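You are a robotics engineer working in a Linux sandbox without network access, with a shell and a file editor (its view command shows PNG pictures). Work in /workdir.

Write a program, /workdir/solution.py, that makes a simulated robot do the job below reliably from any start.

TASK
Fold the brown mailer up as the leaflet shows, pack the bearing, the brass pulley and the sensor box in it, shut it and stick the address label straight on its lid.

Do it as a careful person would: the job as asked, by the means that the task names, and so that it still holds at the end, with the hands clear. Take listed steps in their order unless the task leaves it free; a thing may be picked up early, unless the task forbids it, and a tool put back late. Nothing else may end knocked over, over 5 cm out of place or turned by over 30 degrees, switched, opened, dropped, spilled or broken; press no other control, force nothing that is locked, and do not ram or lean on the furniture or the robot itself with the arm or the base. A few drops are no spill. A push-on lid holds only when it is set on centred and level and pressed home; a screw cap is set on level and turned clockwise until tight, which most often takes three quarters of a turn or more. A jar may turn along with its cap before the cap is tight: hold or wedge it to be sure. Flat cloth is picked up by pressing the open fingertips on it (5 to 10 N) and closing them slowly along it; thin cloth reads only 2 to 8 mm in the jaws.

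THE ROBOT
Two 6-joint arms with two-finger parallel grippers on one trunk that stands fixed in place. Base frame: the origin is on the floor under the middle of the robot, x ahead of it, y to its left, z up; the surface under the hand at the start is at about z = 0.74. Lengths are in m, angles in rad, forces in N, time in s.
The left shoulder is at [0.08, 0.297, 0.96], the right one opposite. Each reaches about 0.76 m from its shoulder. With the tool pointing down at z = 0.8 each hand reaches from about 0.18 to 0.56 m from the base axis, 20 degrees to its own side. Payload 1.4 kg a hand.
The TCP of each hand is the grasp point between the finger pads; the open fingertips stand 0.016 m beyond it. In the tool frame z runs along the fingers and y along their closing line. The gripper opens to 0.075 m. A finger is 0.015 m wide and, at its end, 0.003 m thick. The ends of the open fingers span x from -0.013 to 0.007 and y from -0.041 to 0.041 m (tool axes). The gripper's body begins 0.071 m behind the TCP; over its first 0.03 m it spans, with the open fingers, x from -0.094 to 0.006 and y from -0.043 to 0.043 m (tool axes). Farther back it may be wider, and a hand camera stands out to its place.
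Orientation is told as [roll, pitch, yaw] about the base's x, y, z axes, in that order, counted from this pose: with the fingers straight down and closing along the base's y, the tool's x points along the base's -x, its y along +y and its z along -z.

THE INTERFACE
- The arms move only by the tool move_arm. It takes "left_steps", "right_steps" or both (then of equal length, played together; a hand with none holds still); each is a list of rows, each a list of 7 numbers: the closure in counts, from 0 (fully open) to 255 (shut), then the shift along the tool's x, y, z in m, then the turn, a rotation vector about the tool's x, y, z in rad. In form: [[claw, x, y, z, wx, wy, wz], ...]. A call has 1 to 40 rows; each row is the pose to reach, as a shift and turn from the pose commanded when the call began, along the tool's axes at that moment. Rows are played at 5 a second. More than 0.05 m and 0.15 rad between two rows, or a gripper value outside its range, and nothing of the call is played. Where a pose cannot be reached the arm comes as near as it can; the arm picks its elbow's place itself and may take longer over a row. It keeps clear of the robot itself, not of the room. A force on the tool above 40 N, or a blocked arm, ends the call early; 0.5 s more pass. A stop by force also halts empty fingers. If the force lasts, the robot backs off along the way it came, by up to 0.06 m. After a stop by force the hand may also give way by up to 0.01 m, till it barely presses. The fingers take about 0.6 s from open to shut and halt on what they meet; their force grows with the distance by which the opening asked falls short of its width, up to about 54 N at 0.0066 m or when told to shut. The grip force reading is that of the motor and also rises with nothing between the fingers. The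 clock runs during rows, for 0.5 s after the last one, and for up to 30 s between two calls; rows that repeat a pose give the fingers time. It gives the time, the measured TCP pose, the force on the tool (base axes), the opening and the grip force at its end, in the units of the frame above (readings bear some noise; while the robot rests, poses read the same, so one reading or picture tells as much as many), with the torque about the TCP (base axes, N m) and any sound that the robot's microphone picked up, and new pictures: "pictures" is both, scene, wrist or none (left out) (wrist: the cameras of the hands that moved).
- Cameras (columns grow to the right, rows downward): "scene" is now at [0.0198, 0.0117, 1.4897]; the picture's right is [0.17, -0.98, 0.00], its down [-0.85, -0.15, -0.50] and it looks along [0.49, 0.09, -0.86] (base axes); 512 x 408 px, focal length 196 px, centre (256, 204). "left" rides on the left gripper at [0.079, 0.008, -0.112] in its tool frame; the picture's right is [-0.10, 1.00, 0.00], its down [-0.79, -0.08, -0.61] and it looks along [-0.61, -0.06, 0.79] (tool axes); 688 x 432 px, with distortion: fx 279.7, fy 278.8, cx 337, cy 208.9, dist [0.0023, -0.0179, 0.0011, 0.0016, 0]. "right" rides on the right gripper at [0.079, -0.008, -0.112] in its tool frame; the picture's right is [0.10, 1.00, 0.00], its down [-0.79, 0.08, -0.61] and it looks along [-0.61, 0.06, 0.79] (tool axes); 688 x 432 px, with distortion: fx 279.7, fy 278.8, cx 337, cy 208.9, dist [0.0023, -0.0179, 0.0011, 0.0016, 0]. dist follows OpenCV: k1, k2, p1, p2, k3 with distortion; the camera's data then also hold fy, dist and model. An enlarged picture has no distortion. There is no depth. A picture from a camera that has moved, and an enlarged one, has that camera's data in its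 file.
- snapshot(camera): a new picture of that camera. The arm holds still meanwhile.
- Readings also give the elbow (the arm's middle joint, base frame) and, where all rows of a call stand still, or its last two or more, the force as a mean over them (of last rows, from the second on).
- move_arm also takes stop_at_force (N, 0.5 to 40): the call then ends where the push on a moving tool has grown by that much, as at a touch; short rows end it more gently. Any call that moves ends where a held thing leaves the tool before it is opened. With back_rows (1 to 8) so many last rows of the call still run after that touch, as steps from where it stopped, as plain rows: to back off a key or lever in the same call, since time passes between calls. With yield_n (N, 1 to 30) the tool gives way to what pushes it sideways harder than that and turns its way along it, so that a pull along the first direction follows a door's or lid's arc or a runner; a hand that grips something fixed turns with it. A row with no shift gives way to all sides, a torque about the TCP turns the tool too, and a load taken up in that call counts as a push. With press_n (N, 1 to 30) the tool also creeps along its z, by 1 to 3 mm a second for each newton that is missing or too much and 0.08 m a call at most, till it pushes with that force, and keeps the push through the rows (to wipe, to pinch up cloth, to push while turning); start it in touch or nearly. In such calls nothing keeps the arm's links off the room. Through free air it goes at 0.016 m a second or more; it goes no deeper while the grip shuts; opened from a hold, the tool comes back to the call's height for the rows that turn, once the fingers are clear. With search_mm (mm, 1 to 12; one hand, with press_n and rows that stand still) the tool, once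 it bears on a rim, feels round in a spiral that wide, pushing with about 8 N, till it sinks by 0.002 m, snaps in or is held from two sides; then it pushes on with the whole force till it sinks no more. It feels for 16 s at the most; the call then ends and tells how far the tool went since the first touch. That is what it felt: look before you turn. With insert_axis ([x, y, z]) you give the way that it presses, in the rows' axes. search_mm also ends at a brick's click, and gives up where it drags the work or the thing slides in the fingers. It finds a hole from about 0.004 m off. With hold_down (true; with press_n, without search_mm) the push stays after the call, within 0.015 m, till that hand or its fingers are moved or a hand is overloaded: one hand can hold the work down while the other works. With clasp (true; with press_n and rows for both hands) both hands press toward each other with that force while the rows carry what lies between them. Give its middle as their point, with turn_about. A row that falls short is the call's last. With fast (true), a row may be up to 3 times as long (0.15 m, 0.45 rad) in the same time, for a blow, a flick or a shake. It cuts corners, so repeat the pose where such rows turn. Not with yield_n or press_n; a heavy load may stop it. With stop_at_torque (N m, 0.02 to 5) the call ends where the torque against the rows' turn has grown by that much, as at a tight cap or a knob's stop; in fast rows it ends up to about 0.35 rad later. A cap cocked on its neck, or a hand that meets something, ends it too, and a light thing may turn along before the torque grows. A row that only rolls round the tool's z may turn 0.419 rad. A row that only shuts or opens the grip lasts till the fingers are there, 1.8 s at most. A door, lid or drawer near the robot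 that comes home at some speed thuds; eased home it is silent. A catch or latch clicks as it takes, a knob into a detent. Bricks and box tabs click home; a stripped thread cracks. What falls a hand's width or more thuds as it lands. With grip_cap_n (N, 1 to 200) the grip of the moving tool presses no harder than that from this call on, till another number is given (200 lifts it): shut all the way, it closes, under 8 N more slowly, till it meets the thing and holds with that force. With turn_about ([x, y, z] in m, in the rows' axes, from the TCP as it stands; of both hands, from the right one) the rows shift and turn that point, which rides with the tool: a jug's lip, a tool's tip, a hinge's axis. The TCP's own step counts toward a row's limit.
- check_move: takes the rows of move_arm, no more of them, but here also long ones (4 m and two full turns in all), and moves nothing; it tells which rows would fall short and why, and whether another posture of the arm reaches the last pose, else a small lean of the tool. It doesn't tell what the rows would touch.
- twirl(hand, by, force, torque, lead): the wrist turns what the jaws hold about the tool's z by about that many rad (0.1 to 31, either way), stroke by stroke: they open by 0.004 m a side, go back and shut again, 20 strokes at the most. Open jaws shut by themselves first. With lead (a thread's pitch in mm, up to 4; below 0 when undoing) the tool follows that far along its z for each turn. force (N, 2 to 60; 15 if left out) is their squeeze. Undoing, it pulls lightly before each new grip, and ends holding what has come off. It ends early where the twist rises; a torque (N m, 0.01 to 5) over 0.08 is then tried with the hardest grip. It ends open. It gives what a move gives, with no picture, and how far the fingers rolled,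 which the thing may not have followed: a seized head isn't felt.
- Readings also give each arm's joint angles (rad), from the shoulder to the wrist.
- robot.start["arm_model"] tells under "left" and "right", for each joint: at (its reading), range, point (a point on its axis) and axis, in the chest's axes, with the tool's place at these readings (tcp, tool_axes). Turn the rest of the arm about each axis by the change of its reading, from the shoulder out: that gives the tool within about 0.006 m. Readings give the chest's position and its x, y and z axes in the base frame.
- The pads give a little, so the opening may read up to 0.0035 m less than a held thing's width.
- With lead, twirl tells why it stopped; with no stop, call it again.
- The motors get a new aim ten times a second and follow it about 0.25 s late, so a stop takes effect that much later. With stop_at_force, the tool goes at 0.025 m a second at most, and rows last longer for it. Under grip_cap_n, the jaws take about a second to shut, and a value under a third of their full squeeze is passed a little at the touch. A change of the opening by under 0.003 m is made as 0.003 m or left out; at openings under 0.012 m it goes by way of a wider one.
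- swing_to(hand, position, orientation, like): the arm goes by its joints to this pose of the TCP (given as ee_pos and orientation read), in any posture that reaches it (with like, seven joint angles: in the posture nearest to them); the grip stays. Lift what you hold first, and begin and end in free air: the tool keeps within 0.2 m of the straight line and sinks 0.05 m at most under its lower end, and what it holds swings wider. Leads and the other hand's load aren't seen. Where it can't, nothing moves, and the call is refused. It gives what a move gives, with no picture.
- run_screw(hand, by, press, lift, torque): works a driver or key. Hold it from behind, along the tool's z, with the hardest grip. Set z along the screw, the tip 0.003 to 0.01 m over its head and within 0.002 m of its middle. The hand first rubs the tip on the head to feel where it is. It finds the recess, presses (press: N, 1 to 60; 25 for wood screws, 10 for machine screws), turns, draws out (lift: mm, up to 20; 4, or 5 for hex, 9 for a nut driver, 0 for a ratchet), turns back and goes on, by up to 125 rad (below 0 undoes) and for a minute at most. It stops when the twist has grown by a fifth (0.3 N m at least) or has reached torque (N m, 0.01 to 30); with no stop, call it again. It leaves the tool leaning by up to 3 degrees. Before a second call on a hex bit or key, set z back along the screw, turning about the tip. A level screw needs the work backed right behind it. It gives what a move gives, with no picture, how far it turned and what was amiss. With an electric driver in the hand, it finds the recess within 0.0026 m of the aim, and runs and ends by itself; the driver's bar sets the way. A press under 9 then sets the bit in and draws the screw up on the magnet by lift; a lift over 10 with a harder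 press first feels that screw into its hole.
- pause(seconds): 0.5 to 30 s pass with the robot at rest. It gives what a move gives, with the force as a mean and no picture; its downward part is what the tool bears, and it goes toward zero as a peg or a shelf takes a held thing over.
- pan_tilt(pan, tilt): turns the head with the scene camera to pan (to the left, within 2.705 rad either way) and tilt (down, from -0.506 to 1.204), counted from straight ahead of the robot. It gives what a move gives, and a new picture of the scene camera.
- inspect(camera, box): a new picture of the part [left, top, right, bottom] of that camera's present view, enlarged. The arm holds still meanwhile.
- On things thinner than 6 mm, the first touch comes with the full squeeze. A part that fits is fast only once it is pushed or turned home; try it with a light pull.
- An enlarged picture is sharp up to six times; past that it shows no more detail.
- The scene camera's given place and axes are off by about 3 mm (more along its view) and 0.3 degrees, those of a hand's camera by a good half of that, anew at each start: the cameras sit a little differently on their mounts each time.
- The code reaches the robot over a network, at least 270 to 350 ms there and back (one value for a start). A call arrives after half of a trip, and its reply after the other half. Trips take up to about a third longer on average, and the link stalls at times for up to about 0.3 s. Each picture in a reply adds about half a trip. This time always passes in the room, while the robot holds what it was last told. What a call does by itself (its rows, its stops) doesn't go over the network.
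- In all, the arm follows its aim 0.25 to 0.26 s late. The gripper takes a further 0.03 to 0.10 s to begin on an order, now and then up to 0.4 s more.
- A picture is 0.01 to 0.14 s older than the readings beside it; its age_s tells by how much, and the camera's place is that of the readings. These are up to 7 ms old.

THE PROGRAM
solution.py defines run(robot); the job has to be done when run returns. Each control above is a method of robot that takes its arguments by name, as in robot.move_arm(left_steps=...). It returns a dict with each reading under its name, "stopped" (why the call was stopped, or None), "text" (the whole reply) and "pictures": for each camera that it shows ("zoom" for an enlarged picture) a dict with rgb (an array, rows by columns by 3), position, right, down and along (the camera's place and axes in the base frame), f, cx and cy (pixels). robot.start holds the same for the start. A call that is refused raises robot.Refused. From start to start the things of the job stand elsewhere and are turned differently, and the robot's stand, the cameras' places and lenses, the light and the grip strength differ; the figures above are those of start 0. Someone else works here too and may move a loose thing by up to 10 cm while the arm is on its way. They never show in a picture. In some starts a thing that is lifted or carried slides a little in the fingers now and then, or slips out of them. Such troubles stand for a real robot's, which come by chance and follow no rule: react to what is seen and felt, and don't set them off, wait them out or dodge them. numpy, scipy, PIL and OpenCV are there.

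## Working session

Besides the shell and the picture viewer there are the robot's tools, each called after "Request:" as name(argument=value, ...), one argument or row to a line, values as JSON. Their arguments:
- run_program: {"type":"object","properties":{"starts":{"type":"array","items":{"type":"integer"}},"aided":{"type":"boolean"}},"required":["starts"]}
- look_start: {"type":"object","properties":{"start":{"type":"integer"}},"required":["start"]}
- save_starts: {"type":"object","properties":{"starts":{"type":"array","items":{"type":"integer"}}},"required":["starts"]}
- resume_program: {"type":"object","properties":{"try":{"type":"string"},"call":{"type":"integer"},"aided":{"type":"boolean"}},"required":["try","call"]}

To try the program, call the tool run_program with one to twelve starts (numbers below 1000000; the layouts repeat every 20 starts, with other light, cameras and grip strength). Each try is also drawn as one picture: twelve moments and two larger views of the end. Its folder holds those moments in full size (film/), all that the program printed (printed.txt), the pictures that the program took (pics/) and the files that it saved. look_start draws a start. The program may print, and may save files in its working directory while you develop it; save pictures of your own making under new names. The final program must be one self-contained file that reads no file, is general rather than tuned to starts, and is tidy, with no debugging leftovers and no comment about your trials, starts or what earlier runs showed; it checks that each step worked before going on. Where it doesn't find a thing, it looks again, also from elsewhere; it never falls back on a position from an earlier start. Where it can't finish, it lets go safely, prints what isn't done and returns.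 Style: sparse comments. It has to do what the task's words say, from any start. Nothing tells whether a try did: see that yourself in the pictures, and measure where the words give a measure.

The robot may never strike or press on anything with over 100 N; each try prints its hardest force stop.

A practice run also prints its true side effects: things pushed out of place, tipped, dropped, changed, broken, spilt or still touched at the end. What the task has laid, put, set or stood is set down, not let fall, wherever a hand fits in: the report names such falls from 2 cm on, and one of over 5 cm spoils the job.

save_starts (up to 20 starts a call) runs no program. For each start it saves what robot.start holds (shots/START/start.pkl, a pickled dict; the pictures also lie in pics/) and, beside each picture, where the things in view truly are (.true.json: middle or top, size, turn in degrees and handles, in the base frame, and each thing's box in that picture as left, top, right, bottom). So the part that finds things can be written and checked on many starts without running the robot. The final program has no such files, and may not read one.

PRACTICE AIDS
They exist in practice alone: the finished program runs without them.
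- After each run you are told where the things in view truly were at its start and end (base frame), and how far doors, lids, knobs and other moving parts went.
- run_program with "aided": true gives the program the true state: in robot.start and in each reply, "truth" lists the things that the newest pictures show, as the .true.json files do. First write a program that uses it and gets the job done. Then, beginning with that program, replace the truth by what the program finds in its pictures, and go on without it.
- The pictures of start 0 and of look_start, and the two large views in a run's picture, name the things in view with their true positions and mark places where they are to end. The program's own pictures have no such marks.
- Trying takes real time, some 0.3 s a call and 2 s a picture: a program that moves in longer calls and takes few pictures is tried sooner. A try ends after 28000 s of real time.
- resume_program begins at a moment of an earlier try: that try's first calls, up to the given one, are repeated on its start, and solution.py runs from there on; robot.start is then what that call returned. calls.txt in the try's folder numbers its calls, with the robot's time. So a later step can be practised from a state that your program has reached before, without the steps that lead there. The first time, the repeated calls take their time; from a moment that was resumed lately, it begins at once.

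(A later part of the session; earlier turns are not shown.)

Request:
run_program(
  starts=[100,104,107,108,110,112,114,115,116,117,118,119],
  aided=true,
)

```text
start 100: the program ran to its end; ended at 538 s after 187 calls; force stops 1, the hardest at 40 N; side effects: none; picture: runs/092_start100/film.png
truly, at the start (base frame, m): brown mailer middle [0.318, 0.12, 0.741], turned -90.0 degrees; bearing middle [0.358, 0.442, 0.749], turned 113.0 degrees; brown mailer inside top [0.322, 0.12, 0.743], turned -90.0 degrees; brass pulley middle [0.544, 0.384, 0.753], turned -2.0 degrees; sensor box middle [0.594, 0.257, 0.753], turned -125.0 degrees; address label middle [0.51, -0.261, 0.815], turned -101.0 degrees; brown mailer right outer wall middle [0.318, 0.005, 0.741], turned to -0.0 degrees (shut 90.0, open 0.0); brown mailer right front ear middle [0.242, 0.013, 0.741], turned to -0.0 degrees (shut 90.0, open 0.0); brown mailer right wall top middle [0.318, -0.025, 0.741], turned to -0.0 degrees (shut 90.0, open 0.0); brown mailer right inner wall middle [0.319, -0.054, 0.741], turned to -0.0 degrees (shut 90.0, open 0.0); brown mailer right back ear middle [0.395, 0.013, 0.741], turned to 0.0 degrees (shut 90.0, open 0.0); brown mailer front wall middle [0.24, 0.12, 0.741], turned to 0.0 degrees (shut 90.0, open 0.0); brown mailer back wall middle [0.396, 0.121, 0.741], turned to -0.0 degrees (shut 90.0, open 0.0); brown mailer right lid wing middle [0.473, 0.025, 0.741], turned to 0.0 degrees (shut 90.0, open 0.0); brown mailer left inner wall middle [0.317, 0.294, 0.741], turned to -0.0 degrees (shut 90.0, open 0.0); brown mailer left wall top middle [0.317, 0.265, 0.741], turned to -0.0 degrees (shut 90.0, open 0.0)
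truly, at the end (base frame, m): brown mailer middle [0.314, 0.029, 0.794], turned -71.0 degrees; brown mailer inside top [0.316, 0.03, 0.79], turned -71.0 degrees; brass pulley middle [0.544, 0.384, 0.753], turned -2.0 degrees; sensor box middle [0.424, 0.368, 0.753], turned 180.0 degrees; brown mailer left inner wall middle [0.259, 0.194, 0.797], turned to 1.3 degrees (shut 90.0, open 0.0); brown mailer left wall top middle [0.267, 0.166, 0.796], turned to 1.2 degrees (shut 90.0, open 0.0); brown mailer left front ear middle [0.293, 0.134, 0.857], turned to 0.4 degrees (shut 90.0, open 0.0); brown mailer left outer wall middle [0.277, 0.138, 0.795], turned to 1.1 degrees (shut 90.0, open 0.0); label feeder middle [0.553, -0.269, 0.777], turned -101.0 degrees
truly, parts that move: brown mailer right outer wall turns from 90 (shut) to 0 (open) degrees: -0 at the start, -0 to 91.2 on the way, 88.6 at the end; brown mailer right front ear turns from 90 (shut) to 0 (open) degrees: -0 at the start, -4.4 to 172 on the way, 89.2 at the end; brown mailer right wall top turns from 90 (shut) to 0 (open) degrees: -0 at the start, -9.5 to 110.3 on the way, 45.7 at the end; brown mailer right inner wall turns from 90 (shut) to 0 (open) degrees: -0 at the start, -0.7 to 128.5 on the way, 110.3 at the end; brown mailer right back ear turns from 90 (shut) to 0 (open) degrees: 0 at the start, -22.4 to 161.1 on the way, 89.2 at the end; brown mailer front wall turns from 90 (shut) to 0 (open) degrees: 0 at the start, 0 to 136.8 on the way, 81.8 at the end; brown mailer back wall turns from 90 (shut) to 0 (open) degrees: -0 at the start, -0 to 147.3 on the way, 82.6 at the end; brown mailer right lid wing turns from 90 (shut) to 0 (open) degrees: 0 at the start, -28.2 to 47.1 on the way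, -4 at the end

start 104: the program ran to its end; ended at 569 s after 208 calls; force stops 1, the hardest at 40 N; side effects: none; picture: runs/092_start104/film.png
truly, at the start (base frame, m): brown mailer middle [0.414, 0.144, 0.741], turned -146.0 degrees; bearing middle [0.24, 0.222, 0.749], turned 39.0 degrees; brown mailer inside top [0.416, 0.141, 0.743], turned -146.0 degrees; brass pulley middle [0.338, 0.364, 0.753], turned -146.0 degrees; sensor box middle [0.463, 0.383, 0.753], turned -165.0 degrees; address label middle [0.395, -0.251, 0.815], turned -87.0 degrees; brown mailer right inner wall middle [0.27, 0.046, 0.741], turned to -0.0 degrees (shut 90.0, open 0.0); brown mailer right wall top middle [0.294, 0.063, 0.741], turned to -0.0 degrees (shut 90.0, open 0.0); brown mailer right outer wall middle [0.319, 0.08, 0.741], turned to -0.0 degrees (shut 90.0, open 0.0); brown mailer right back ear middle [0.368, 0.021, 0.741], turned to 0.0 degrees (shut 90.0, open 0.0); brown mailer front wall middle [0.37, 0.209, 0.741], turned to 0.0 degrees (shut 90.0, open 0.0); brown mailer right front ear middle [0.282, 0.147, 0.741], turned to -0.0 degrees (shut 90.0, open 0.0); brown mailer right lid wing middle [0.422, -0.038, 0.741], turned to 0.0 degrees (shut 90.0, open 0.0); brown mailer left front ear middle [0.459, 0.268, 0.741], turned to -0.0 degrees (shut 90.0, open 0.0); brown mailer back wall middle [0.458, 0.08, 0.741], turned to -0.0 degrees (shut 90.0, open 0.0); brown mailer lid middle [0.501, 0.017, 0.741], turned to -0.0 degrees (shut 90.0, open 0.0)
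truly, at the end (base frame, m): brown mailer middle [0.397, 0.12, 0.741], turned -96.0 degrees; bearing middle [0.304, 0.334, 0.749], turned -36.0 degrees; brown mailer inside top [0.401, 0.12, 0.743], turned -96.0 degrees; brass pulley middle [0.362, 0.43, 0.753], turned -147.0 degrees; sensor box middle [0.499, 0.428, 0.753], turned 180.0 degrees; address label middle [0.395, -0.251, 0.815], turned -87.0 degrees; brown mailer left front ear middle [0.348, 0.233, 0.765], turned to -0.2 degrees (shut 90.0, open 0.0); brown mailer front wall middle [0.337, 0.126, 0.766], turned to 71.9 degrees (shut 90.0, open 0.0); brown mailer right front ear middle [0.348, 0.031, 0.772], turned to 66.2 degrees (shut 90.0, open 0.0); brown mailer lid middle [0.466, 0.113, 0.843], turned to 0.2 degrees (shut 90.0, open 0.0); brown mailer right inner wall middle [0.384, -0.006, 0.787], turned to 56.4 degrees (shut 90.0, open 0.0); brown mailer right lid wing middle [0.457, 0.018, 0.843], turned to -0.6 degrees (shut 90.0, open 0.0); brown mailer right back ear middle [0.422, 0.03, 0.77], turned to 83.1 degrees (shut 90.0, open 0.0); brown mailer left lid wing middle [0.476, 0.209, 0.844], turned to 1.0 degrees (shut 90.0, open 0.0); brown mailer back wall middle [0.453, 0.115, 0.768], turned to 79.5 degrees (shut 90.0, open 0.0); brown mailer tuck flap middle [0.479, 0.112, 0.914], turned to 0.1 degrees (shut 90.0, open 0.0)
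truly, parts that move: brown mailer right inner wall turns from 90 (shut) to 0 (open) degrees: -0 at the start, -0.9 to 92 on the way, 56.4 at the end; brown mailer right wall top turns from 90 (shut) to 0 (open) degrees: -0 at the start, -0.9 to 116.5 on the way, 47.1 at the end; brown mailer right outer wall turns from 90 (shut) to 0 (open) degrees: -0 at the start, -0 to 90.9 on the way, 20 at the end; brown mailer right back ear turns from 90 (shut) to 0 (open) degrees: 0 at the start, -21.9 to 160.7 on the way, 83.1 at the end; brown mailer front wall turns from 90 (shut) to 0 (open) degrees: 0 at the start, 0 to 136.9 on the way, 71.9 at the end; brown mailer right front ear turns from 90 (shut) to 0 (open) degrees: -0 at the start, -3 to 169.6 on the way, 66.2 at the end; brown mailer right lid wing turns from 90 (shut) to 0 (open) degrees: 0 at the start, -27.7 to 47.8 on the way, -0.6 at the end; brown mailer left front ear turns from 90 (shut) to 0 (open) degrees: -0 at the start, -1.4 to 0.1 on the way, -0.2 at the end

start 107: the program ran to its end; ended at 280 s after 112 calls; force stops 0; side effects: none; picture: runs/092_start107/film.png
truly, at the start (base frame, m): brown mailer middle [0.345, -0.092, 0.741], turned 57.0 degrees; bearing middle [0.296, 0.19, 0.749], turned 116.0 degrees; brown mailer inside top [0.342, -0.09, 0.743], turned 57.0 degrees; brass pulley middle [0.367, 0.323, 0.753], turned -43.0 degrees; sensor box middle [0.546, 0.284, 0.753], turned 143.0 degrees; address label middle [0.501, -0.348, 0.815], turned -125.0 degrees; brown mailer back wall middle [0.279, -0.05, 0.741], turned to -0.0 degrees (shut 90.0, open 0.0); brown mailer left outer wall middle [0.283, -0.189, 0.741], turned to -0.0 degrees (shut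 90.0, open 0.0); brown mailer left back ear middle [0.223, -0.141, 0.741], turned to 0.0 degrees (shut 90.0, open 0.0); brown mailer front wall middle [0.41, -0.134, 0.741], turned to 0.0 degrees (shut 90.0, open 0.0); brown mailer left wall top middle [0.267, -0.214, 0.741], turned to -0.0 degrees (shut 90.0, open 0.0); brown mailer left front ear middle [0.352, -0.224, 0.741], turned to -0.0 degrees (shut 90.0, open 0.0); brown mailer lid middle [0.215, -0.009, 0.741], turned to -0.0 degrees (shut 90.0, open 0.0); brown mailer right outer wall middle [0.407, 0.005, 0.741], turned to -0.0 degrees (shut 90.0, open 0.0); brown mailer right back ear middle [0.338, 0.04, 0.741], turned to 0.0 degrees (shut 90.0, open 0.0); brown mailer left inner wall middle [0.251, -0.238, 0.741], turned to 0.0 degrees (shut 90.0, open 0.0)
truly, at the end (base frame, m): brown mailer middle [0.364, 0.032, 0.742], turned -87.0 degrees; bearing middle [0.387, 0.44, 0.749], turned 147.0 degrees; brown mailer inside top [0.368, 0.032, 0.743], turned -87.0 degrees; brass pulley middle [0.367, 0.323, 0.753], turned -43.0 degrees; sensor box middle [0.546, 0.284, 0.753], turned 143.0 degrees; address label middle [0.501, -0.348, 0.815], turned -125.0 degrees; label feeder middle [0.537, -0.373, 0.777], turned -125.0 degrees; brown mailer left inner wall middle [0.356, 0.206, 0.742], turned to 0.0 degrees (shut 90.0, open 0.0); brown mailer left wall top middle [0.357, 0.177, 0.742], turned to 0.2 degrees (shut 90.0, open 0.0)
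truly, parts that move: brown mailer back wall turns from 90 (shut) to 0 (open) degrees: -0 at the start, -0 to -0 on the way, -0 at the end; brown mailer left outer wall turns from 90 (shut) to 0 (open) degrees: -0 at the start, -0 to 0.1 on the way, 0.1 at the end; brown mailer left back ear turns from 90 (shut) to 0 (open) degrees: 0 at the start, 0 to 0.3 on the way, 0 at the end; brown mailer front wall turns from 90 (shut) to 0 (open) degrees: 0 at the start, 0 to 0.2 on the way, 0 at the end; brown mailer left wall top turns from 90 (shut) to 0 (open) degrees: -0 at the start, -0 to 0.2 on the way, 0.2 at the end; brown mailer left front ear turns from 90 (shut) to 0 (open) degrees: -0 at the start, -0 to 0.1 on the way, 0.1 at the end; brown mailer lid turns from 90 (shut) to 0 (open) degrees: -0 at the start, -0 to -0 on the way, -0 at the end; brown mailer right outer wall turns from 90 (shut) to 0 (open) degrees: -0 at the start, -0 to 0.1 on the way, 0.1 at the end

start 108: the program ran to its end; ended at 168 s after 61 calls; force stops 0; side effects: none; picture: runs/092_start108/film.png
truly, at the start (base frame, m): brown mailer middle [0.468, -0.035, 0.741], turned -59.0 degrees; bearing middle [0.593, 0.189, 0.749], turned -46.0 degrees; brown mailer inside top [0.471, -0.033, 0.743], turned -59.0 degrees; brass pulley middle [0.581, 0.311, 0.753], turned 48.0 degrees; sensor box middle [0.689, 0.276, 0.753], turned -101.0 degrees; address label middle [0.571, -0.355, 0.815], turned -59.0 degrees; brown mailer front wall middle [0.401, -0.074, 0.741], turned to 0.0 degrees (shut 90.0, open 0.0); brown mailer left front ear middle [0.347, 0.018, 0.741], turned to -0.0 degrees (shut 90.0, open 0.0); brown mailer right front ear middle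 [0.457, -0.166, 0.741], turned to -0.0 degrees (shut 90.0, open 0.0); brown mailer left outer wall middle [0.409, 0.064, 0.741], turned to -0.0 degrees (shut 90.0, open 0.0); brown mailer left wall top middle [0.394, 0.09, 0.741], turned to -0.0 degrees (shut 90.0, open 0.0); brown mailer right outer wall middle [0.527, -0.133, 0.741], turned to -0.0 degrees (shut 90.0, open 0.0); brown mailer left inner wall middle [0.379, 0.115, 0.741], turned to -0.0 degrees (shut 90.0, open 0.0); brown mailer right wall top middle [0.542, -0.159, 0.741], turned to -0.0 degrees (shut 90.0, open 0.0); brown mailer back wall middle [0.535, 0.006, 0.741], turned to -0.0 degrees (shut 90.0, open 0.0); brown mailer left back ear middle [0.479, 0.097, 0.741], turned to 0.0 degrees (shut 90.0, open 0.0)
truly, at the end (base frame, m): brown mailer middle [0.468, -0.035, 0.741], turned -59.0 degrees; brown mailer inside top [0.471, -0.033, 0.743], turned -59.0 degrees; brass pulley middle [0.581, 0.311, 0.753], turned 48.0 degrees; sensor box middle [0.689, 0.276, 0.753], turned -101.0 degrees; address label middle [0.571, -0.355, 0.815], turned -59.0 degrees; label feeder middle [0.609, -0.333, 0.777], turned -59.0 degrees
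truly, parts that move: brown mailer front wall turns from 90 (shut) to 0 (open) degrees: 0 at the start, 0 to 0 on the way, 0 at the end; brown mailer left front ear turns from 90 (shut) to 0 (open) degrees: -0 at the start, -0 to -0 on the way, -0 at the end; brown mailer right front ear turns from 90 (shut) to 0 (open) degrees: -0 at the start, -0 to -0 on the way, -0 at the end; brown mailer left outer wall turns from 90 (shut) to 0 (open) degrees: -0 at the start, -0 to -0 on the way, -0 at the end; brown mailer left wall top turns from 90 (shut) to 0 (open) degrees: -0 at the start, -0 to -0 on the way, -0 at the end; brown mailer right outer wall turns from 90 (shut) to 0 (open) degrees: -0 at the start, -0 to -0 on the way, -0 at the end; brown mailer left inner wall turns from 90 (shut) to 0 (open) degrees: -0 at the start, -0 to -0 on the way, -0 at the end; brown mailer right wall top turns from 90 (shut) to 0 (open) degrees: -0 at the start, -0 to -0 on the way, -0 at the end

start 110: the program ran to its end; ended at 476 s after 163 calls; force stops 1, the hardest at 40 N; side effects: none; picture: runs/092_start110/film.png
truly, at the start (base frame, m): brown mailer middle [0.374, 0.086, 0.741], turned 124.0 degrees; bearing middle [0.56, 0.428, 0.749], turned -11.0 degrees; brown mailer inside top [0.37, 0.084, 0.743], turned 124.0 degrees; brass pulley middle [0.284, 0.304, 0.753], turned 104.0 degrees; sensor box middle [0.511, 0.253, 0.753], turned -22.0 degrees; address label middle [0.566, -0.249, 0.815], turned -115.0 degrees; brown mailer left lid wing middle [0.3, -0.081, 0.741], turned to 0.0 degrees (shut 90.0, open 0.0); brown mailer lid middle [0.246, -0.001, 0.741], turned to -0.0 degrees (shut 90.0, open 0.0); brown mailer right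 inner wall middle [0.276, 0.23, 0.741], turned to 0.0 degrees (shut 90.0, open 0.0); brown mailer tuck flap middle [0.186, -0.042, 0.741], turned to -0.0 degrees (shut 90.0, open 0.0); brown mailer right wall top middle [0.292, 0.206, 0.741], turned to 0.0 degrees (shut 90.0, open 0.0); brown mailer right front ear middle [0.376, 0.218, 0.741], turned to -0.0 degrees (shut 90.0, open 0.0); brown mailer back wall middle [0.309, 0.042, 0.741], turned to -0.0 degrees (shut 90.0, open 0.0); brown mailer left back ear middle [0.371, -0.045, 0.741], turned to 0.0 degrees (shut 90.0, open 0.0); brown mailer right outer wall middle [0.309, 0.181, 0.741], turned to -0.0 degrees (shut 90.0, open 0.0); brown mailer right lid wing middle [0.191, 0.078, 0.741], turned to 0.0 degrees (shut 90.0, open 0.0)
truly, at the end (base frame, m): brown mailer middle [0.343, 0.08, 0.742], turned -89.0 degrees; bearing middle [0.56, 0.428, 0.749], turned -11.0 degrees; brown mailer inside top [0.347, 0.08, 0.743], turned -89.0 degrees; brass pulley middle [0.443, 0.399, 0.753], turned 150.0 degrees; sensor box middle [0.558, 0.317, 0.753], turned 0.0 degrees; brown mailer left inner wall middle [0.341, 0.254, 0.742], turned to 0.0 degrees (shut 90.0, open 0.0); brown mailer left wall top middle [0.341, 0.225, 0.742], turned to 0.0 degrees (shut 90.0, open 0.0); brown mailer left front ear middle [0.265, 0.186, 0.742], turned to 0.3 degrees (shut 90.0, open 0.0); brown mailer left outer wall middle [0.342, 0.195, 0.742], turned to 0.2 degrees (shut 90.0, open 0.0); brown mailer left back ear middle [0.418, 0.188, 0.742], turned to -0.0 degrees (shut 90.0, open 0.0)
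truly, parts that move: brown mailer left lid wing turns from 90 (shut) to 0 (open) degrees: 0 at the start, 0 to 0.3 on the way, 0.3 at the end; brown mailer lid turns from 90 (shut) to 0 (open) degrees: -0 at the start, -0 to -0 on the way, -0 at the end; brown mailer right inner wall turns from 90 (shut) to 0 (open) degrees: 0 at the start, 0 to 0 on the way, 0 at the end; brown mailer tuck flap turns from 90 (shut) to 0 (open) degrees: -0 at the start, -0 to 0.1 on the way, 0.1 at the end; brown mailer right wall top turns from 90 (shut) to 0 (open) degrees: 0 at the start, 0 to 0.2 on the way, 0.1 at the end; brown mailer right front ear turns from 90 (shut) to 0 (open) degrees: -0 at the start, -0.1 to 1.5 on the way, -0 at the end; brown mailer back wall turns from 90 (shut) to 0 (open) degrees: -0 at the start, -0 to 0.1 on the way, -0 at the end; brown mailer left back ear turns from 90 (shut) to 0 (open) degrees: 0 at the start, 0 to 0.3 on the way, -0 at the end

start 112: the program ran to its end; ended at 916 s after 356 calls; force stops 1, the hardest at 40 N; side effects: none; picture: runs/092_start112/film.png
truly, at the start (base frame, m): brown mailer middle [0.537, -0.116, 0.741], turned 108.0 degrees; bearing middle [0.319, 0.286, 0.749], turned 115.0 degrees; brown mailer inside top [0.533, -0.117, 0.743], turned 108.0 degrees; brass pulley middle [0.33, 0.053, 0.753], turned 26.0 degrees; sensor box middle [0.347, 0.17, 0.753], turned 17.0 degrees; address label middle [0.369, -0.385, 0.815], turned -101.0 degrees; brown mailer tuck flap middle [0.321, -0.187, 0.741], turned to -0.0 degrees (shut 90.0, open 0.0); brown mailer lid middle [0.39, -0.164, 0.741], turned to -0.0 degrees (shut 90.0, open 0.0); brown mailer right lid wing middle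 [0.359, -0.073, 0.741], turned to 0.0 degrees (shut 90.0, open 0.0); brown mailer left lid wing middle [0.419, -0.256, 0.741], turned to 0.0 degrees (shut 90.0, open 0.0); brown mailer back wall middle [0.462, -0.14, 0.741], turned to -0.0 degrees (shut 90.0, open 0.0); brown mailer right back ear middle [0.43, -0.038, 0.741], turned to 0.0 degrees (shut 90.0, open 0.0); brown mailer left back ear middle [0.497, -0.242, 0.741], turned to 0.0 degrees (shut 90.0, open 0.0); brown mailer right inner wall middle [0.482, 0.049, 0.741], turned to -0.0 degrees (shut 90.0, open 0.0); label feeder middle [0.412, -0.393, 0.777], turned -101.0 degrees; brown mailer right wall top middle [0.491, 0.022, 0.741], turned to -0.0 degrees (shut 90.0, open 0.0)
truly, at the end (base frame, m): brown mailer middle [0.446, 0.016, 0.741], turned -92.0 degrees; sensor box middle [0.447, 0.042, 0.756], turned -2.0 degrees; address label middle [0.444, -0.005, 0.794], turned -92.0 degrees; label feeder middle [0.412, -0.394, 0.777], turned -101.0 degrees
truly, parts that move: brown mailer tuck flap turns from 90 (shut) to 0 (open) degrees: -0 at the start, -0.5 to 142.3 on the way, 88.1 at the end; brown mailer lid turns from 90 (shut) to 0 (open) degrees: -0 at the start, -4.4 to 91.5 on the way, 91.4 at the end; brown mailer right lid wing turns from 90 (shut) to 0 (open) degrees: 0 at the start, -28 to 156.8 on the way, 88.8 at the end; brown mailer left lid wing turns from 90 (shut) to 0 (open) degrees: 0 at the start, -1.2 to 172 on the way, 103.3 at the end; brown mailer back wall turns from 90 (shut) to 0 (open) degrees: -0 at the start, -0 to 147.5 on the way, 91.2 at the end; brown mailer right back ear turns from 90 (shut) to 0 (open) degrees: 0 at the start, -22.2 to 162.2 on the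 way, 89.4 at the end; brown mailer left back ear turns from 90 (shut) to 0 (open) degrees: 0 at the start, -22.2 to 171.9 on the way, 89.5 at the end; brown mailer right inner wall turns from 90 (shut) to 0 (open) degrees: -0 at the start, -0 to 109.3 on the way, 86.8 at the end

start 114: the program ran to its end; ended at 473 s after 170 calls; force stops 0; side effects: none; picture: runs/092_start114/film.png
truly, at the start (base frame, m): brown mailer middle [0.405, 0.072, 0.741], turned -100.0 degrees; bearing middle [0.554, 0.196, 0.749], turned 71.0 degrees; brown mailer inside top [0.409, 0.071, 0.743], turned -100.0 degrees; brass pulley middle [0.652, 0.13, 0.753], turned -85.0 degrees; sensor box middle [0.675, 0.307, 0.753], turned -151.0 degrees; address label middle [0.631, -0.308, 0.815], turned -91.0 degrees; brown mailer right front ear middle [0.311, -0.021, 0.741], turned to -0.0 degrees (shut 90.0, open 0.0); brown mailer right wall top middle [0.38, -0.071, 0.741], turned to -0.0 degrees (shut 90.0, open 0.0); brown mailer right inner wall middle [0.374, -0.1, 0.741], turned to 0.0 degrees (shut 90.0, open 0.0); brown mailer right outer wall middle [0.385, -0.042, 0.741], turned to -0.0 degrees (shut 90.0, open 0.0); brown mailer front wall middle [0.329, 0.085, 0.741], turned to 0.0 degrees (shut 90.0, open 0.0); brown mailer right back ear middle [0.462, -0.048, 0.741], turned to 0.0 degrees (shut 90.0, open 0.0); brown mailer back wall middle [0.482, 0.058, 0.741], turned to -0.0 degrees (shut 90.0, open 0.0); brown mailer left front ear middle [0.349, 0.191, 0.741], turned to -0.0 degrees (shut 90.0, open 0.0); brown mailer right lid wing middle [0.541, -0.05, 0.741], turned to 0.0 degrees (shut 90.0, open 0.0); brown mailer left outer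 wall middle [0.425, 0.185, 0.741], turned to -0.0 degrees (shut 90.0, open 0.0)
truly, at the end (base frame, m): brown mailer middle [0.354, 0.055, 0.741], turned -96.0 degrees; brown mailer inside top [0.358, 0.054, 0.743], turned -96.0 degrees; brass pulley middle [0.484, 0.337, 0.753], turned -77.0 degrees; sensor box middle [0.675, 0.307, 0.753], turned -151.0 degrees; address label middle [0.631, -0.308, 0.815], turned -91.0 degrees; brown mailer left inner wall middle [0.374, 0.228, 0.742], turned to 0.0 degrees (shut 90.0, open 0.0); brown mailer left front ear middle [0.304, 0.168, 0.764], turned to -0.9 degrees (shut 90.0, open 0.0); brown mailer left wall top middle [0.37, 0.199, 0.742], turned to 0.8 degrees (shut 90.0, open 0.0); brown mailer left outer wall middle [0.367, 0.169, 0.742], turned to 0.2 degrees (shut 90.0, open 0.0); brown mailer left lid wing middle [0.464, 0.139, 0.833], turned to 1.0 degrees (shut 90.0, open 0.0)
truly, parts that move: brown mailer right front ear turns from 90 (shut) to 0 (open) degrees: -0 at the start, -4.9 to 172 on the way, 93 at the end; brown mailer right wall top turns from 90 (shut) to 0 (open) degrees: -0 at the start, -0 to 113.4 on the way, 71 at the end; brown mailer right inner wall turns from 90 (shut) to 0 (open) degrees: 0 at the start, 0 to 32.3 on the way, 18.2 at the end; brown mailer right outer wall turns from 90 (shut) to 0 (open) degrees: -0 at the start, -0 to 104.3 on the way, 82.2 at the end; brown mailer front wall turns from 90 (shut) to 0 (open) degrees: 0 at the start, 0 to 138.4 on the way, 64.3 at the end; brown mailer right back ear turns from 90 (shut) to 0 (open) degrees: 0 at the start, -19.6 to 1.3 on the way, -9.1 at the end; brown mailer back wall turns from 90 (shut) to 0 (open) degrees: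 -0 at the start, -0 to 145.3 on the way, 60.4 at the end; brown mailer left front ear turns from 90 (shut) to 0 (open) degrees: -0 at the start, -4.3 to 0.3 on the way, -0.9 at the end

start 115: the program ran to its end; ended at 910 s after 353 calls; force stops 1, the hardest at 40 N; side effects: none; picture: runs/092_start115/film.png
truly, at the start (base frame, m): brown mailer middle [0.376, -0.045, 0.741], turned -72.0 degrees; bearing middle [0.571, 0.165, 0.749], turned -95.0 degrees; brown mailer inside top [0.38, -0.043, 0.743], turned -72.0 degrees; brass pulley middle [0.432, 0.278, 0.753], turned -55.0 degrees; sensor box middle [0.386, 0.443, 0.753], turned 29.0 degrees; address label middle [0.444, -0.347, 0.815], turned -67.0 degrees; label feeder middle [0.484, -0.33, 0.777], turned -67.0 degrees; brown mailer right inner wall middle [0.43, -0.21, 0.741], turned to -0.0 degrees (shut 90.0, open 0.0); brown mailer right front ear middle [0.336, -0.17, 0.741], turned to -0.0 degrees (shut 90.0, open 0.0); brown mailer right wall top middle [0.421, -0.182, 0.741], turned to -0.0 degrees (shut 90.0, open 0.0); brown mailer right outer wall middle [0.412, -0.154, 0.741], turned to -0.0 degrees (shut 90.0, open 0.0)
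truly, at the end (base frame, m): brown mailer middle [0.443, 0.013, 0.741], turned -90.0 degrees; sensor box middle [0.442, 0.04, 0.756], turned 0.0 degrees; address label middle [0.443, -0.008, 0.794], turned -89.0 degrees; label feeder middle [0.484, -0.33, 0.777], turned -67.0 degrees
truly, parts that move: brown mailer right inner wall turns from 90 (shut) to 0 (open) degrees: -0 at the start, -0 to 117 on the way, 95.2 at the end; brown mailer right front ear turns from 90 (shut) to 0 (open) degrees: -0 at the start, -5.1 to 169.5 on the way, 89.4 at the end; brown mailer right wall top turns from 90 (shut) to 0 (open) degrees: -0 at the start, -0 to 118.8 on the way, 83.9 at the end; brown mailer right outer wall turns from 90 (shut) to 0 (open) degrees: -0 at the start, -0 to 90.6 on the way, 89.5 at the end; brown mailer left back ear turns from 90 (shut) to 0 (open) degrees: 0 at the start, -20.9 to 172 on the way, 89.5 at the end; brown mailer right back ear turns from 90 (shut) to 0 (open) degrees: 0 at the start, -20.9 to 161.7 on the way, 89.4 at the end; brown mailer left outer wall turns from 90 (shut) to 0 (open) degrees: -0 at the start, -0.2 to 90.5 on the way, 89.5 at the end; brown mailer left wall top turns from 90 (shut) to 0 (open) degrees: -0 at the start, -0 to 115 on the way, 82.2 at the end

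start 116: the program ran to its end; ended at 759 s after 260 calls; force stops 5, the hardest at 45 N; side effects: none; picture: runs/092_start116/film.png
truly, at the start (base frame, m): brown mailer middle [0.447, 0.128, 0.741], turned 160.0 degrees; bearing middle [0.312, 0.413, 0.749], turned 55.0 degrees; brown mailer inside top [0.445, 0.124, 0.743], turned 160.0 degrees; brass pulley middle [0.397, 0.369, 0.753], turned -112.0 degrees; sensor box middle [0.495, 0.354, 0.753], turned -60.0 degrees; address label middle [0.407, -0.206, 0.815], turned -123.0 degrees; label feeder middle [0.444, -0.23, 0.777], turned -123.0 degrees; brown mailer right inner wall middle [0.284, 0.188, 0.741], turned to -0.0 degrees (shut 90.0, open 0.0); brown mailer right front ear middle [0.373, 0.237, 0.741], turned to -0.0 degrees (shut 90.0, open 0.0); brown mailer right wall top middle [0.311, 0.178, 0.741], turned to -0.0 degrees (shut 90.0, open 0.0); brown mailer right outer wall middle [0.339, 0.167, 0.741], turned to -0.0 degrees (shut 90.0, open 0.0); brown mailer right back ear middle [0.32, 0.093, 0.741], turned to 0.0 degrees (shut 90.0, open 0.0); brown mailer tuck flap middle [0.368, -0.085, 0.741], turned to -0.0 degrees (shut 90.0, open 0.0); brown mailer front wall middle [0.474, 0.201, 0.741], turned to 0.0 degrees (shut 90.0, open 0.0); brown mailer right lid wing middle [0.303, 0.015, 0.741], turned to 0.0 degrees (shut 90.0, open 0.0); brown mailer back wall middle [0.42, 0.054, 0.741], turned to -0.0 degrees (shut 90.0, open 0.0)
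truly, at the end (base frame, m): brown mailer middle [0.433, 0.119, 0.741], turned -81.0 degrees; brown mailer inside top [0.437, 0.12, 0.743], turned -81.0 degrees; sensor box middle [0.495, 0.354, 0.753], turned -60.0 degrees; address label middle [0.407, -0.206, 0.815], turned -123.0 degrees; brown mailer left inner wall middle [0.412, 0.258, 0.778], turned to 32.0 degrees (shut 90.0, open 0.0); brown mailer left wall top middle [0.412, 0.26, 0.75], turned to 60.2 degrees (shut 90.0, open 0.0); brown mailer left front ear middle [0.357, 0.209, 0.769], turned to 44.1 degrees (shut 90.0, open 0.0); label feeder middle [0.444, -0.23, 0.777], turned -123.0 degrees; brown mailer left outer wall middle [0.416, 0.232, 0.744], turned to 5.2 degrees (shut 90.0, open 0.0); brown mailer left lid wing middle [0.509, 0.228, 0.837], turned to -1.2 degrees (shut 90.0, open 0.0); brown mailer left back ear middle [0.473, 0.233, 0.767], turned to 12.1 degrees (shut 90.0, open 0.0)
truly, parts that move: brown mailer right inner wall turns from 90 (shut) to 0 (open) degrees: -0 at the start, -0.8 to 100.7 on the way, 55 at the end; brown mailer right front ear turns from 90 (shut) to 0 (open) degrees: -0 at the start, -3.4 to 171.9 on the way, 90 at the end; brown mailer right wall top turns from 90 (shut) to 0 (open) degrees: -0 at the start, -0.7 to 112.9 on the way, 58.7 at the end; brown mailer right outer wall turns from 90 (shut) to 0 (open) degrees: -0 at the start, -0 to 90.9 on the way, 42.1 at the end; brown mailer right back ear turns from 90 (shut) to 0 (open) degrees: 0 at the start, -22.1 to 162.1 on the way, 83.9 at the end; brown mailer tuck flap turns from 90 (shut) to 0 (open) degrees: -0 at the start, -0 to 0.2 on the way, 0.1 at the end; brown mailer front wall turns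 from 90 (shut) to 0 (open) degrees: 0 at the start, 0 to 137 on the way, 38.5 at the end; brown mailer right lid wing turns from 90 (shut) to 0 (open) degrees: 0 at the start, -27.6 to 47.6 on the way, -0.7 at the end

start 117: the program ran to its end; ended at 599 s after 223 calls; force stops 1, the hardest at 40 N; side effects: none; picture: runs/092_start117/film.png
truly, at the start (base frame, m): brown mailer middle [0.459, -0.06, 0.741], turned -116.0 degrees; bearing middle [0.401, 0.122, 0.749], turned -140.0 degrees; brown mailer inside top [0.463, -0.061, 0.743], turned -116.0 degrees; brass pulley middle [0.635, 0.004, 0.753], turned -34.0 degrees; sensor box middle [0.509, 0.178, 0.753], turned -152.0 degrees; address label middle [0.421, -0.449, 0.815], turned -119.0 degrees; brown mailer right front ear middle [0.344, -0.122, 0.741], turned to -0.0 degrees (shut 90.0, open 0.0); brown mailer right inner wall middle [0.383, -0.216, 0.741], turned to -0.0 degrees (shut 90.0, open 0.0); brown mailer right wall top middle [0.396, -0.19, 0.741], turned to -0.0 degrees (shut 90.0, open 0.0); brown mailer right outer wall middle [0.409, -0.163, 0.741], turned to -0.0 degrees (shut 90.0, open 0.0); brown mailer left front ear middle [0.438, 0.07, 0.741], turned to -0.0 degrees (shut 90.0, open 0.0); brown mailer front wall middle [0.39, -0.026, 0.741], turned to 0.0 degrees (shut 90.0, open 0.0); brown mailer right back ear middle [0.481, -0.19, 0.741], turned to 0.0 degrees (shut 90.0, open 0.0); brown mailer left outer wall middle [0.51, 0.044, 0.741], turned to -0.0 degrees (shut 90.0, open 0.0); brown mailer left wall top middle [0.523, 0.071, 0.741], turned to -0.0 degrees (shut 90.0, open 0.0); brown mailer left inner wall middle [0.536, 0.097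, 0.741], turned to -0.0 degrees (shut 90.0, open 0.0)
truly, at the end (base frame, m): brown mailer middle [0.41, -0.017, 0.741], turned -92.0 degrees; brown mailer inside top [0.414, -0.017, 0.743], turned -92.0 degrees; sensor box middle [0.499, 0.326, 0.753], turned -180.0 degrees; brown mailer right wall top middle [0.406, -0.102, 0.794], turned to 92.4 degrees (shut 90.0, open 0.0); brown mailer right front ear middle [0.377, -0.101, 0.767], turned to 89.4 degrees (shut 90.0, open 0.0); brown mailer right inner wall middle [0.406, -0.099, 0.769], turned to 86.8 degrees (shut 90.0, open 0.0); brown mailer right outer wall middle [0.406, -0.106, 0.768], turned to 89.5 degrees (shut 90.0, open 0.0); brown mailer left inner wall middle [0.414, 0.078, 0.801], turned to 38.2 degrees (shut 90.0, open 0.0); brown mailer left front ear middle [0.384, 0.07, 0.767], turned to 87.4 degrees (shut 90.0, open 0.0); brown mailer left wall top middle [0.415, 0.102, 0.786], turned to 63.7 degrees (shut 90.0, open 0.0); brown mailer right back ear middle [0.436, -0.104, 0.767], turned to 89.4 degrees (shut 90.0, open 0.0); brown mailer left outer wall middle [0.414, 0.087, 0.763], turned to 51.9 degrees (shut 90.0, open 0.0); brown mailer front wall middle [0.358, -0.015, 0.768], turned to 89.1 degrees (shut 90.0, open 0.0); brown mailer right lid wing middle [0.462, -0.116, 0.845], turned to -3.5 degrees (shut 90.0, open 0.0); brown mailer left back ear middle [0.443, 0.067, 0.767], turned to 88.8 degrees (shut 90.0, open 0.0); brown mailer left lid wing middle [0.469, 0.076, 0.845], turned to 0.2 degrees (shut 90.0, open 0.0)
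truly, parts that move: brown mailer right front ear turns from 90 (shut) to 0 (open) degrees: -0 at the start, -3 to 172 on the way, 89.4 at the end; brown mailer right inner wall turns from 90 (shut) to 0 (open) degrees: -0 at the start, -0 to 92.7 on the way, 86.8 at the end; brown mailer right wall top turns from 90 (shut) to 0 (open) degrees: -0 at the start, -0 to 119.2 on the way, 92.4 at the end; brown mailer right outer wall turns from 90 (shut) to 0 (open) degrees: -0 at the start, -0 to 90.5 on the way, 89.5 at the end; brown mailer left front ear turns from 90 (shut) to 0 (open) degrees: -0 at the start, -1.9 to 166.4 on the way, 87.4 at the end; brown mailer front wall turns from 90 (shut) to 0 (open) degrees: 0 at the start, 0 to 137.7 on the way, 89.1 at the end; brown mailer right back ear turns from 90 (shut) to 0 (open) degrees: 0 at the start, -25 to 164.9 on the way, 89.4 at the end; brown mailer left outer wall turns from 90 (shut) to 0 (open) degrees: -0 at the start, -0.1 to 90.7 on the way, 51.9 at the end

start 118: the program ran to its end; ended at 885 s after 352 calls; force stops 2, the hardest at 40 N; side effects: none; picture: runs/092_start118/film.png
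truly, at the start (base frame, m): brown mailer middle [0.463, -0.136, 0.741], turned -98.0 degrees; bearing middle [0.497, 0.151, 0.749], turned 111.0 degrees; brown mailer inside top [0.467, -0.137, 0.743], turned -98.0 degrees; brass pulley middle [0.304, 0.092, 0.753], turned -101.0 degrees; sensor box middle [0.448, 0.278, 0.753], turned -25.0 degrees; address label middle [0.414, -0.437, 0.815], turned -114.0 degrees; brown mailer right front ear middle [0.373, -0.232, 0.741], turned to -0.0 degrees (shut 90.0, open 0.0); brown mailer front wall middle [0.386, -0.126, 0.741], turned to 0.0 degrees (shut 90.0, open 0.0); brown mailer right outer wall middle [0.447, -0.25, 0.741], turned to -0.0 degrees (shut 90.0, open 0.0); brown mailer right wall top middle [0.443, -0.28, 0.741], turned to -0.0 degrees (shut 90.0, open 0.0); brown mailer right inner wall middle [0.44, -0.308, 0.741], turned to -0.0 degrees (shut 90.0, open 0.0); brown mailer left front ear middle [0.401, -0.02, 0.741], turned to -0.0 degrees (shut 90.0, open 0.0); brown mailer left inner wall middle [0.486, 0.036, 0.741], turned to -0.0 degrees (shut 90.0, open 0.0); brown mailer right back ear middle [0.524, -0.252, 0.741], turned to 0.0 degrees (shut 90.0, open 0.0); brown mailer left wall top middle [0.482, 0.008, 0.741], turned to -0.0 degrees (shut 90.0, open 0.0); brown mailer back wall middle [0.54, -0.146, 0.741], turned to -0.0 degrees (shut 90.0, open 0.0)
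truly, at the end (base frame, m): brown mailer middle [0.448, 0.016, 0.741], turned -91.0 degrees; sensor box middle [0.451, 0.042, 0.756], turned -1.0 degrees; address label middle [0.445, -0.007, 0.794], turned -93.0 degrees; label feeder middle [0.454, -0.455, 0.777], turned -114.0 degrees
truly, parts that move: brown mailer right front ear turns from 90 (shut) to 0 (open) degrees: -0 at the start, -7 to 171 on the way, 89.4 at the end; brown mailer front wall turns from 90 (shut) to 0 (open) degrees: 0 at the start, 0 to 137.2 on the way, 89.3 at the end; brown mailer right outer wall turns from 90 (shut) to 0 (open) degrees: -0 at the start, -0 to 91.1 on the way, 89.5 at the end; brown mailer right wall top turns from 90 (shut) to 0 (open) degrees: -0 at the start, -0 to 115.8 on the way, 92.1 at the end; brown mailer right inner wall turns from 90 (shut) to 0 (open) degrees: -0 at the start, -0 to 110.7 on the way, 87.2 at the end; brown mailer left front ear turns from 90 (shut) to 0 (open) degrees: -0 at the start, -1.6 to 170.7 on the way, 89.4 at the end; brown mailer left inner wall turns from 90 (shut) to 0 (open) degrees: -0 at the start, -0 to 108.1 on the way, 99.2 at the end; brown mailer right back ear turns from 90 (shut) to 0 (open) degrees: 0 at the start, -22.1 to 162.3 on the way, 89.4 at the end

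start 119: the program ran to its end; ended at 537 s after 191 calls; force stops 0; side effects: none; picture: runs/092_start119/film.png
truly, at the start (base frame, m): brown mailer middle [0.434, -0.057, 0.741], turned -99.0 degrees; bearing middle [0.551, 0.275, 0.749], turned 12.0 degrees; brown mailer inside top [0.438, -0.058, 0.743], turned -99.0 degrees; brass pulley middle [0.432, 0.259, 0.753], turned -34.0 degrees; sensor box middle [0.557, 0.128, 0.753], turned 171.0 degrees; address label middle [0.53, -0.34, 0.815], turned -106.0 degrees; brown mailer left front ear middle [0.376, 0.061, 0.741], turned to -0.0 degrees (shut 90.0, open 0.0); brown mailer left inner wall middle [0.462, 0.115, 0.741], turned to -0.0 degrees (shut 90.0, open 0.0); brown mailer left wall top middle [0.457, 0.086, 0.741], turned to -0.0 degrees (shut 90.0, open 0.0); brown mailer left outer wall middle [0.453, 0.057, 0.741], turned to -0.0 degrees (shut 90.0, open 0.0); brown mailer front wall middle [0.358, -0.045, 0.741], turned to 0.0 degrees (shut 90.0, open 0.0); brown mailer left back ear middle [0.527, 0.037, 0.741], turned to 0.0 degrees (shut 90.0, open 0.0); label feeder middle [0.572, -0.352, 0.777], turned -106.0 degrees; brown mailer back wall middle [0.512, -0.069, 0.741], turned to -0.0 degrees (shut 90.0, open 0.0); brown mailer left lid wing middle [0.603, 0.013, 0.741], turned to 0.0 degrees (shut 90.0, open 0.0); brown mailer right inner wall middle [0.407, -0.229, 0.741], turned to -0.0 degrees (shut 90.0, open 0.0)
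truly, at the end (base frame, m): brown mailer middle [0.403, -0.039, 0.741], turned -84.0 degrees; bearing middle [0.551, 0.275, 0.749], turned 12.0 degrees; brown mailer inside top [0.407, -0.039, 0.743], turned -84.0 degrees; brass pulley middle [0.455, 0.355, 0.753], turned -32.0 degrees; sensor box middle [0.521, 0.453, 0.753], turned -180.0 degrees; address label middle [0.53, -0.34, 0.815], turned -106.0 degrees; label feeder middle [0.572, -0.352, 0.777], turned -106.0 degrees; brown mailer right wall top middle [0.414, -0.158, 0.786], turned to 61.2 degrees (shut 90.0, open 0.0)
truly, parts that move: brown mailer left front ear turns from 90 (shut) to 0 (open) degrees: -0 at the start, -3.8 to 0.1 on the way, -0.9 at the end; brown mailer left inner wall turns from 90 (shut) to 0 (open) degrees: -0 at the start, -0 to -0 on the way, -0 at the end; brown mailer left wall top turns from 90 (shut) to 0 (open) degrees: -0 at the start, -0 to 1.5 on the way, 0.9 at the end; brown mailer left outer wall turns from 90 (shut) to 0 (open) degrees: -0 at the start, -0.1 to 3.1 on the way, 0.1 at the end; brown mailer front wall turns from 90 (shut) to 0 (open) degrees: 0 at the start, 0 to 138.3 on the way, 73.1 at the end; brown mailer left back ear turns from 90 (shut) to 0 (open) degrees: 0 at the start, -16.5 to 2.9 on the way, -7.3 at the end; brown mailer back wall turns from 90 (shut) to 0 (open) degrees: -0 at the start, -0 to 144.9 on the way, 83 at the end; brown mailer left lid wing turns from 90 (shut) to 0 (open) degrees: 0 at the start, 0 to 1.3 on the way, 1.3 at the end
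```

```bash
cd /workdir && ./lg 092 '' 2 | cut -c1-200
```

```text
## 092_start100
181 [521] stroke 5: r(80 -31 4) e(-5 -11 -14) g9 F(1 -2 -4)
FAILED a side wall does not latch
## 092_start104
FAILED a side wall does not latch
!! 1 of 29 ['left : row 3 (row 3: the arm would meet the other arm; short by 0.006 m and 0.0 rad)']
## 092_start107
108 look (359 30 -87) seen 0.96 err(-5 -2 -0.4) | 
FAILED the flat mailer cannot be slid into place
## 092_start108
 57 sensor box 0.87 (692 276) err(3 0 0) tilt 0 
FAILED the sensor box cannot be picked up
## 092_start110
158 [457] space 21:
FAILED the front wall does not stay up
## 092_start112
354 stuck label 0.78 (443 -5) err(-1 0 0) tilt 3 at [21. 1.] askew -0.4
== label: call 355 sim 912 real 2296
## 092_start114
FAILED a side wall does not latch
!! 2 of 10 ['left : row 4 (row 4: the arm would meet the other arm; short by 0.013 m and 0.035 rad)']
## 092_start115
351 stuck label 0.79 (449 -3) err(6 5 0) tilt 3 at [20. 1.] askew 0.7
== label: call 352 sim 907 real 2220
## 092_start116
FAILED a side wall does not latch
!! 22 of 23 ['left : row 21 (row 21: joint 4 at its end (1 is at the shoulder); short by 0.022 m and 0.035 rad)']
## 092_start117
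!! 5 of 7 ['rightn: row 7 (row 7: the arm would meet the other arm; short by 0.026 m and 0.0 rad)']
!! 0 of 22 ['rightn: row 2 (row 2: the arm would meet the other arm; short by 0.026 m and 0.0 rad)']
## 092_start118
350 stuck label 0.73 (445 -5) err(0 2 0) tilt 3 at [23. -2.] askew -1.8
== label: call 351 sim 881 real 2316
## 092_start119
FAILED a side wall does not latch
!! 20 of 21 ['rightn: row 19 (row 19: joint 4 at its end (1 is at the shoulder); short by 0.019 m and 0.017 rad)']
```

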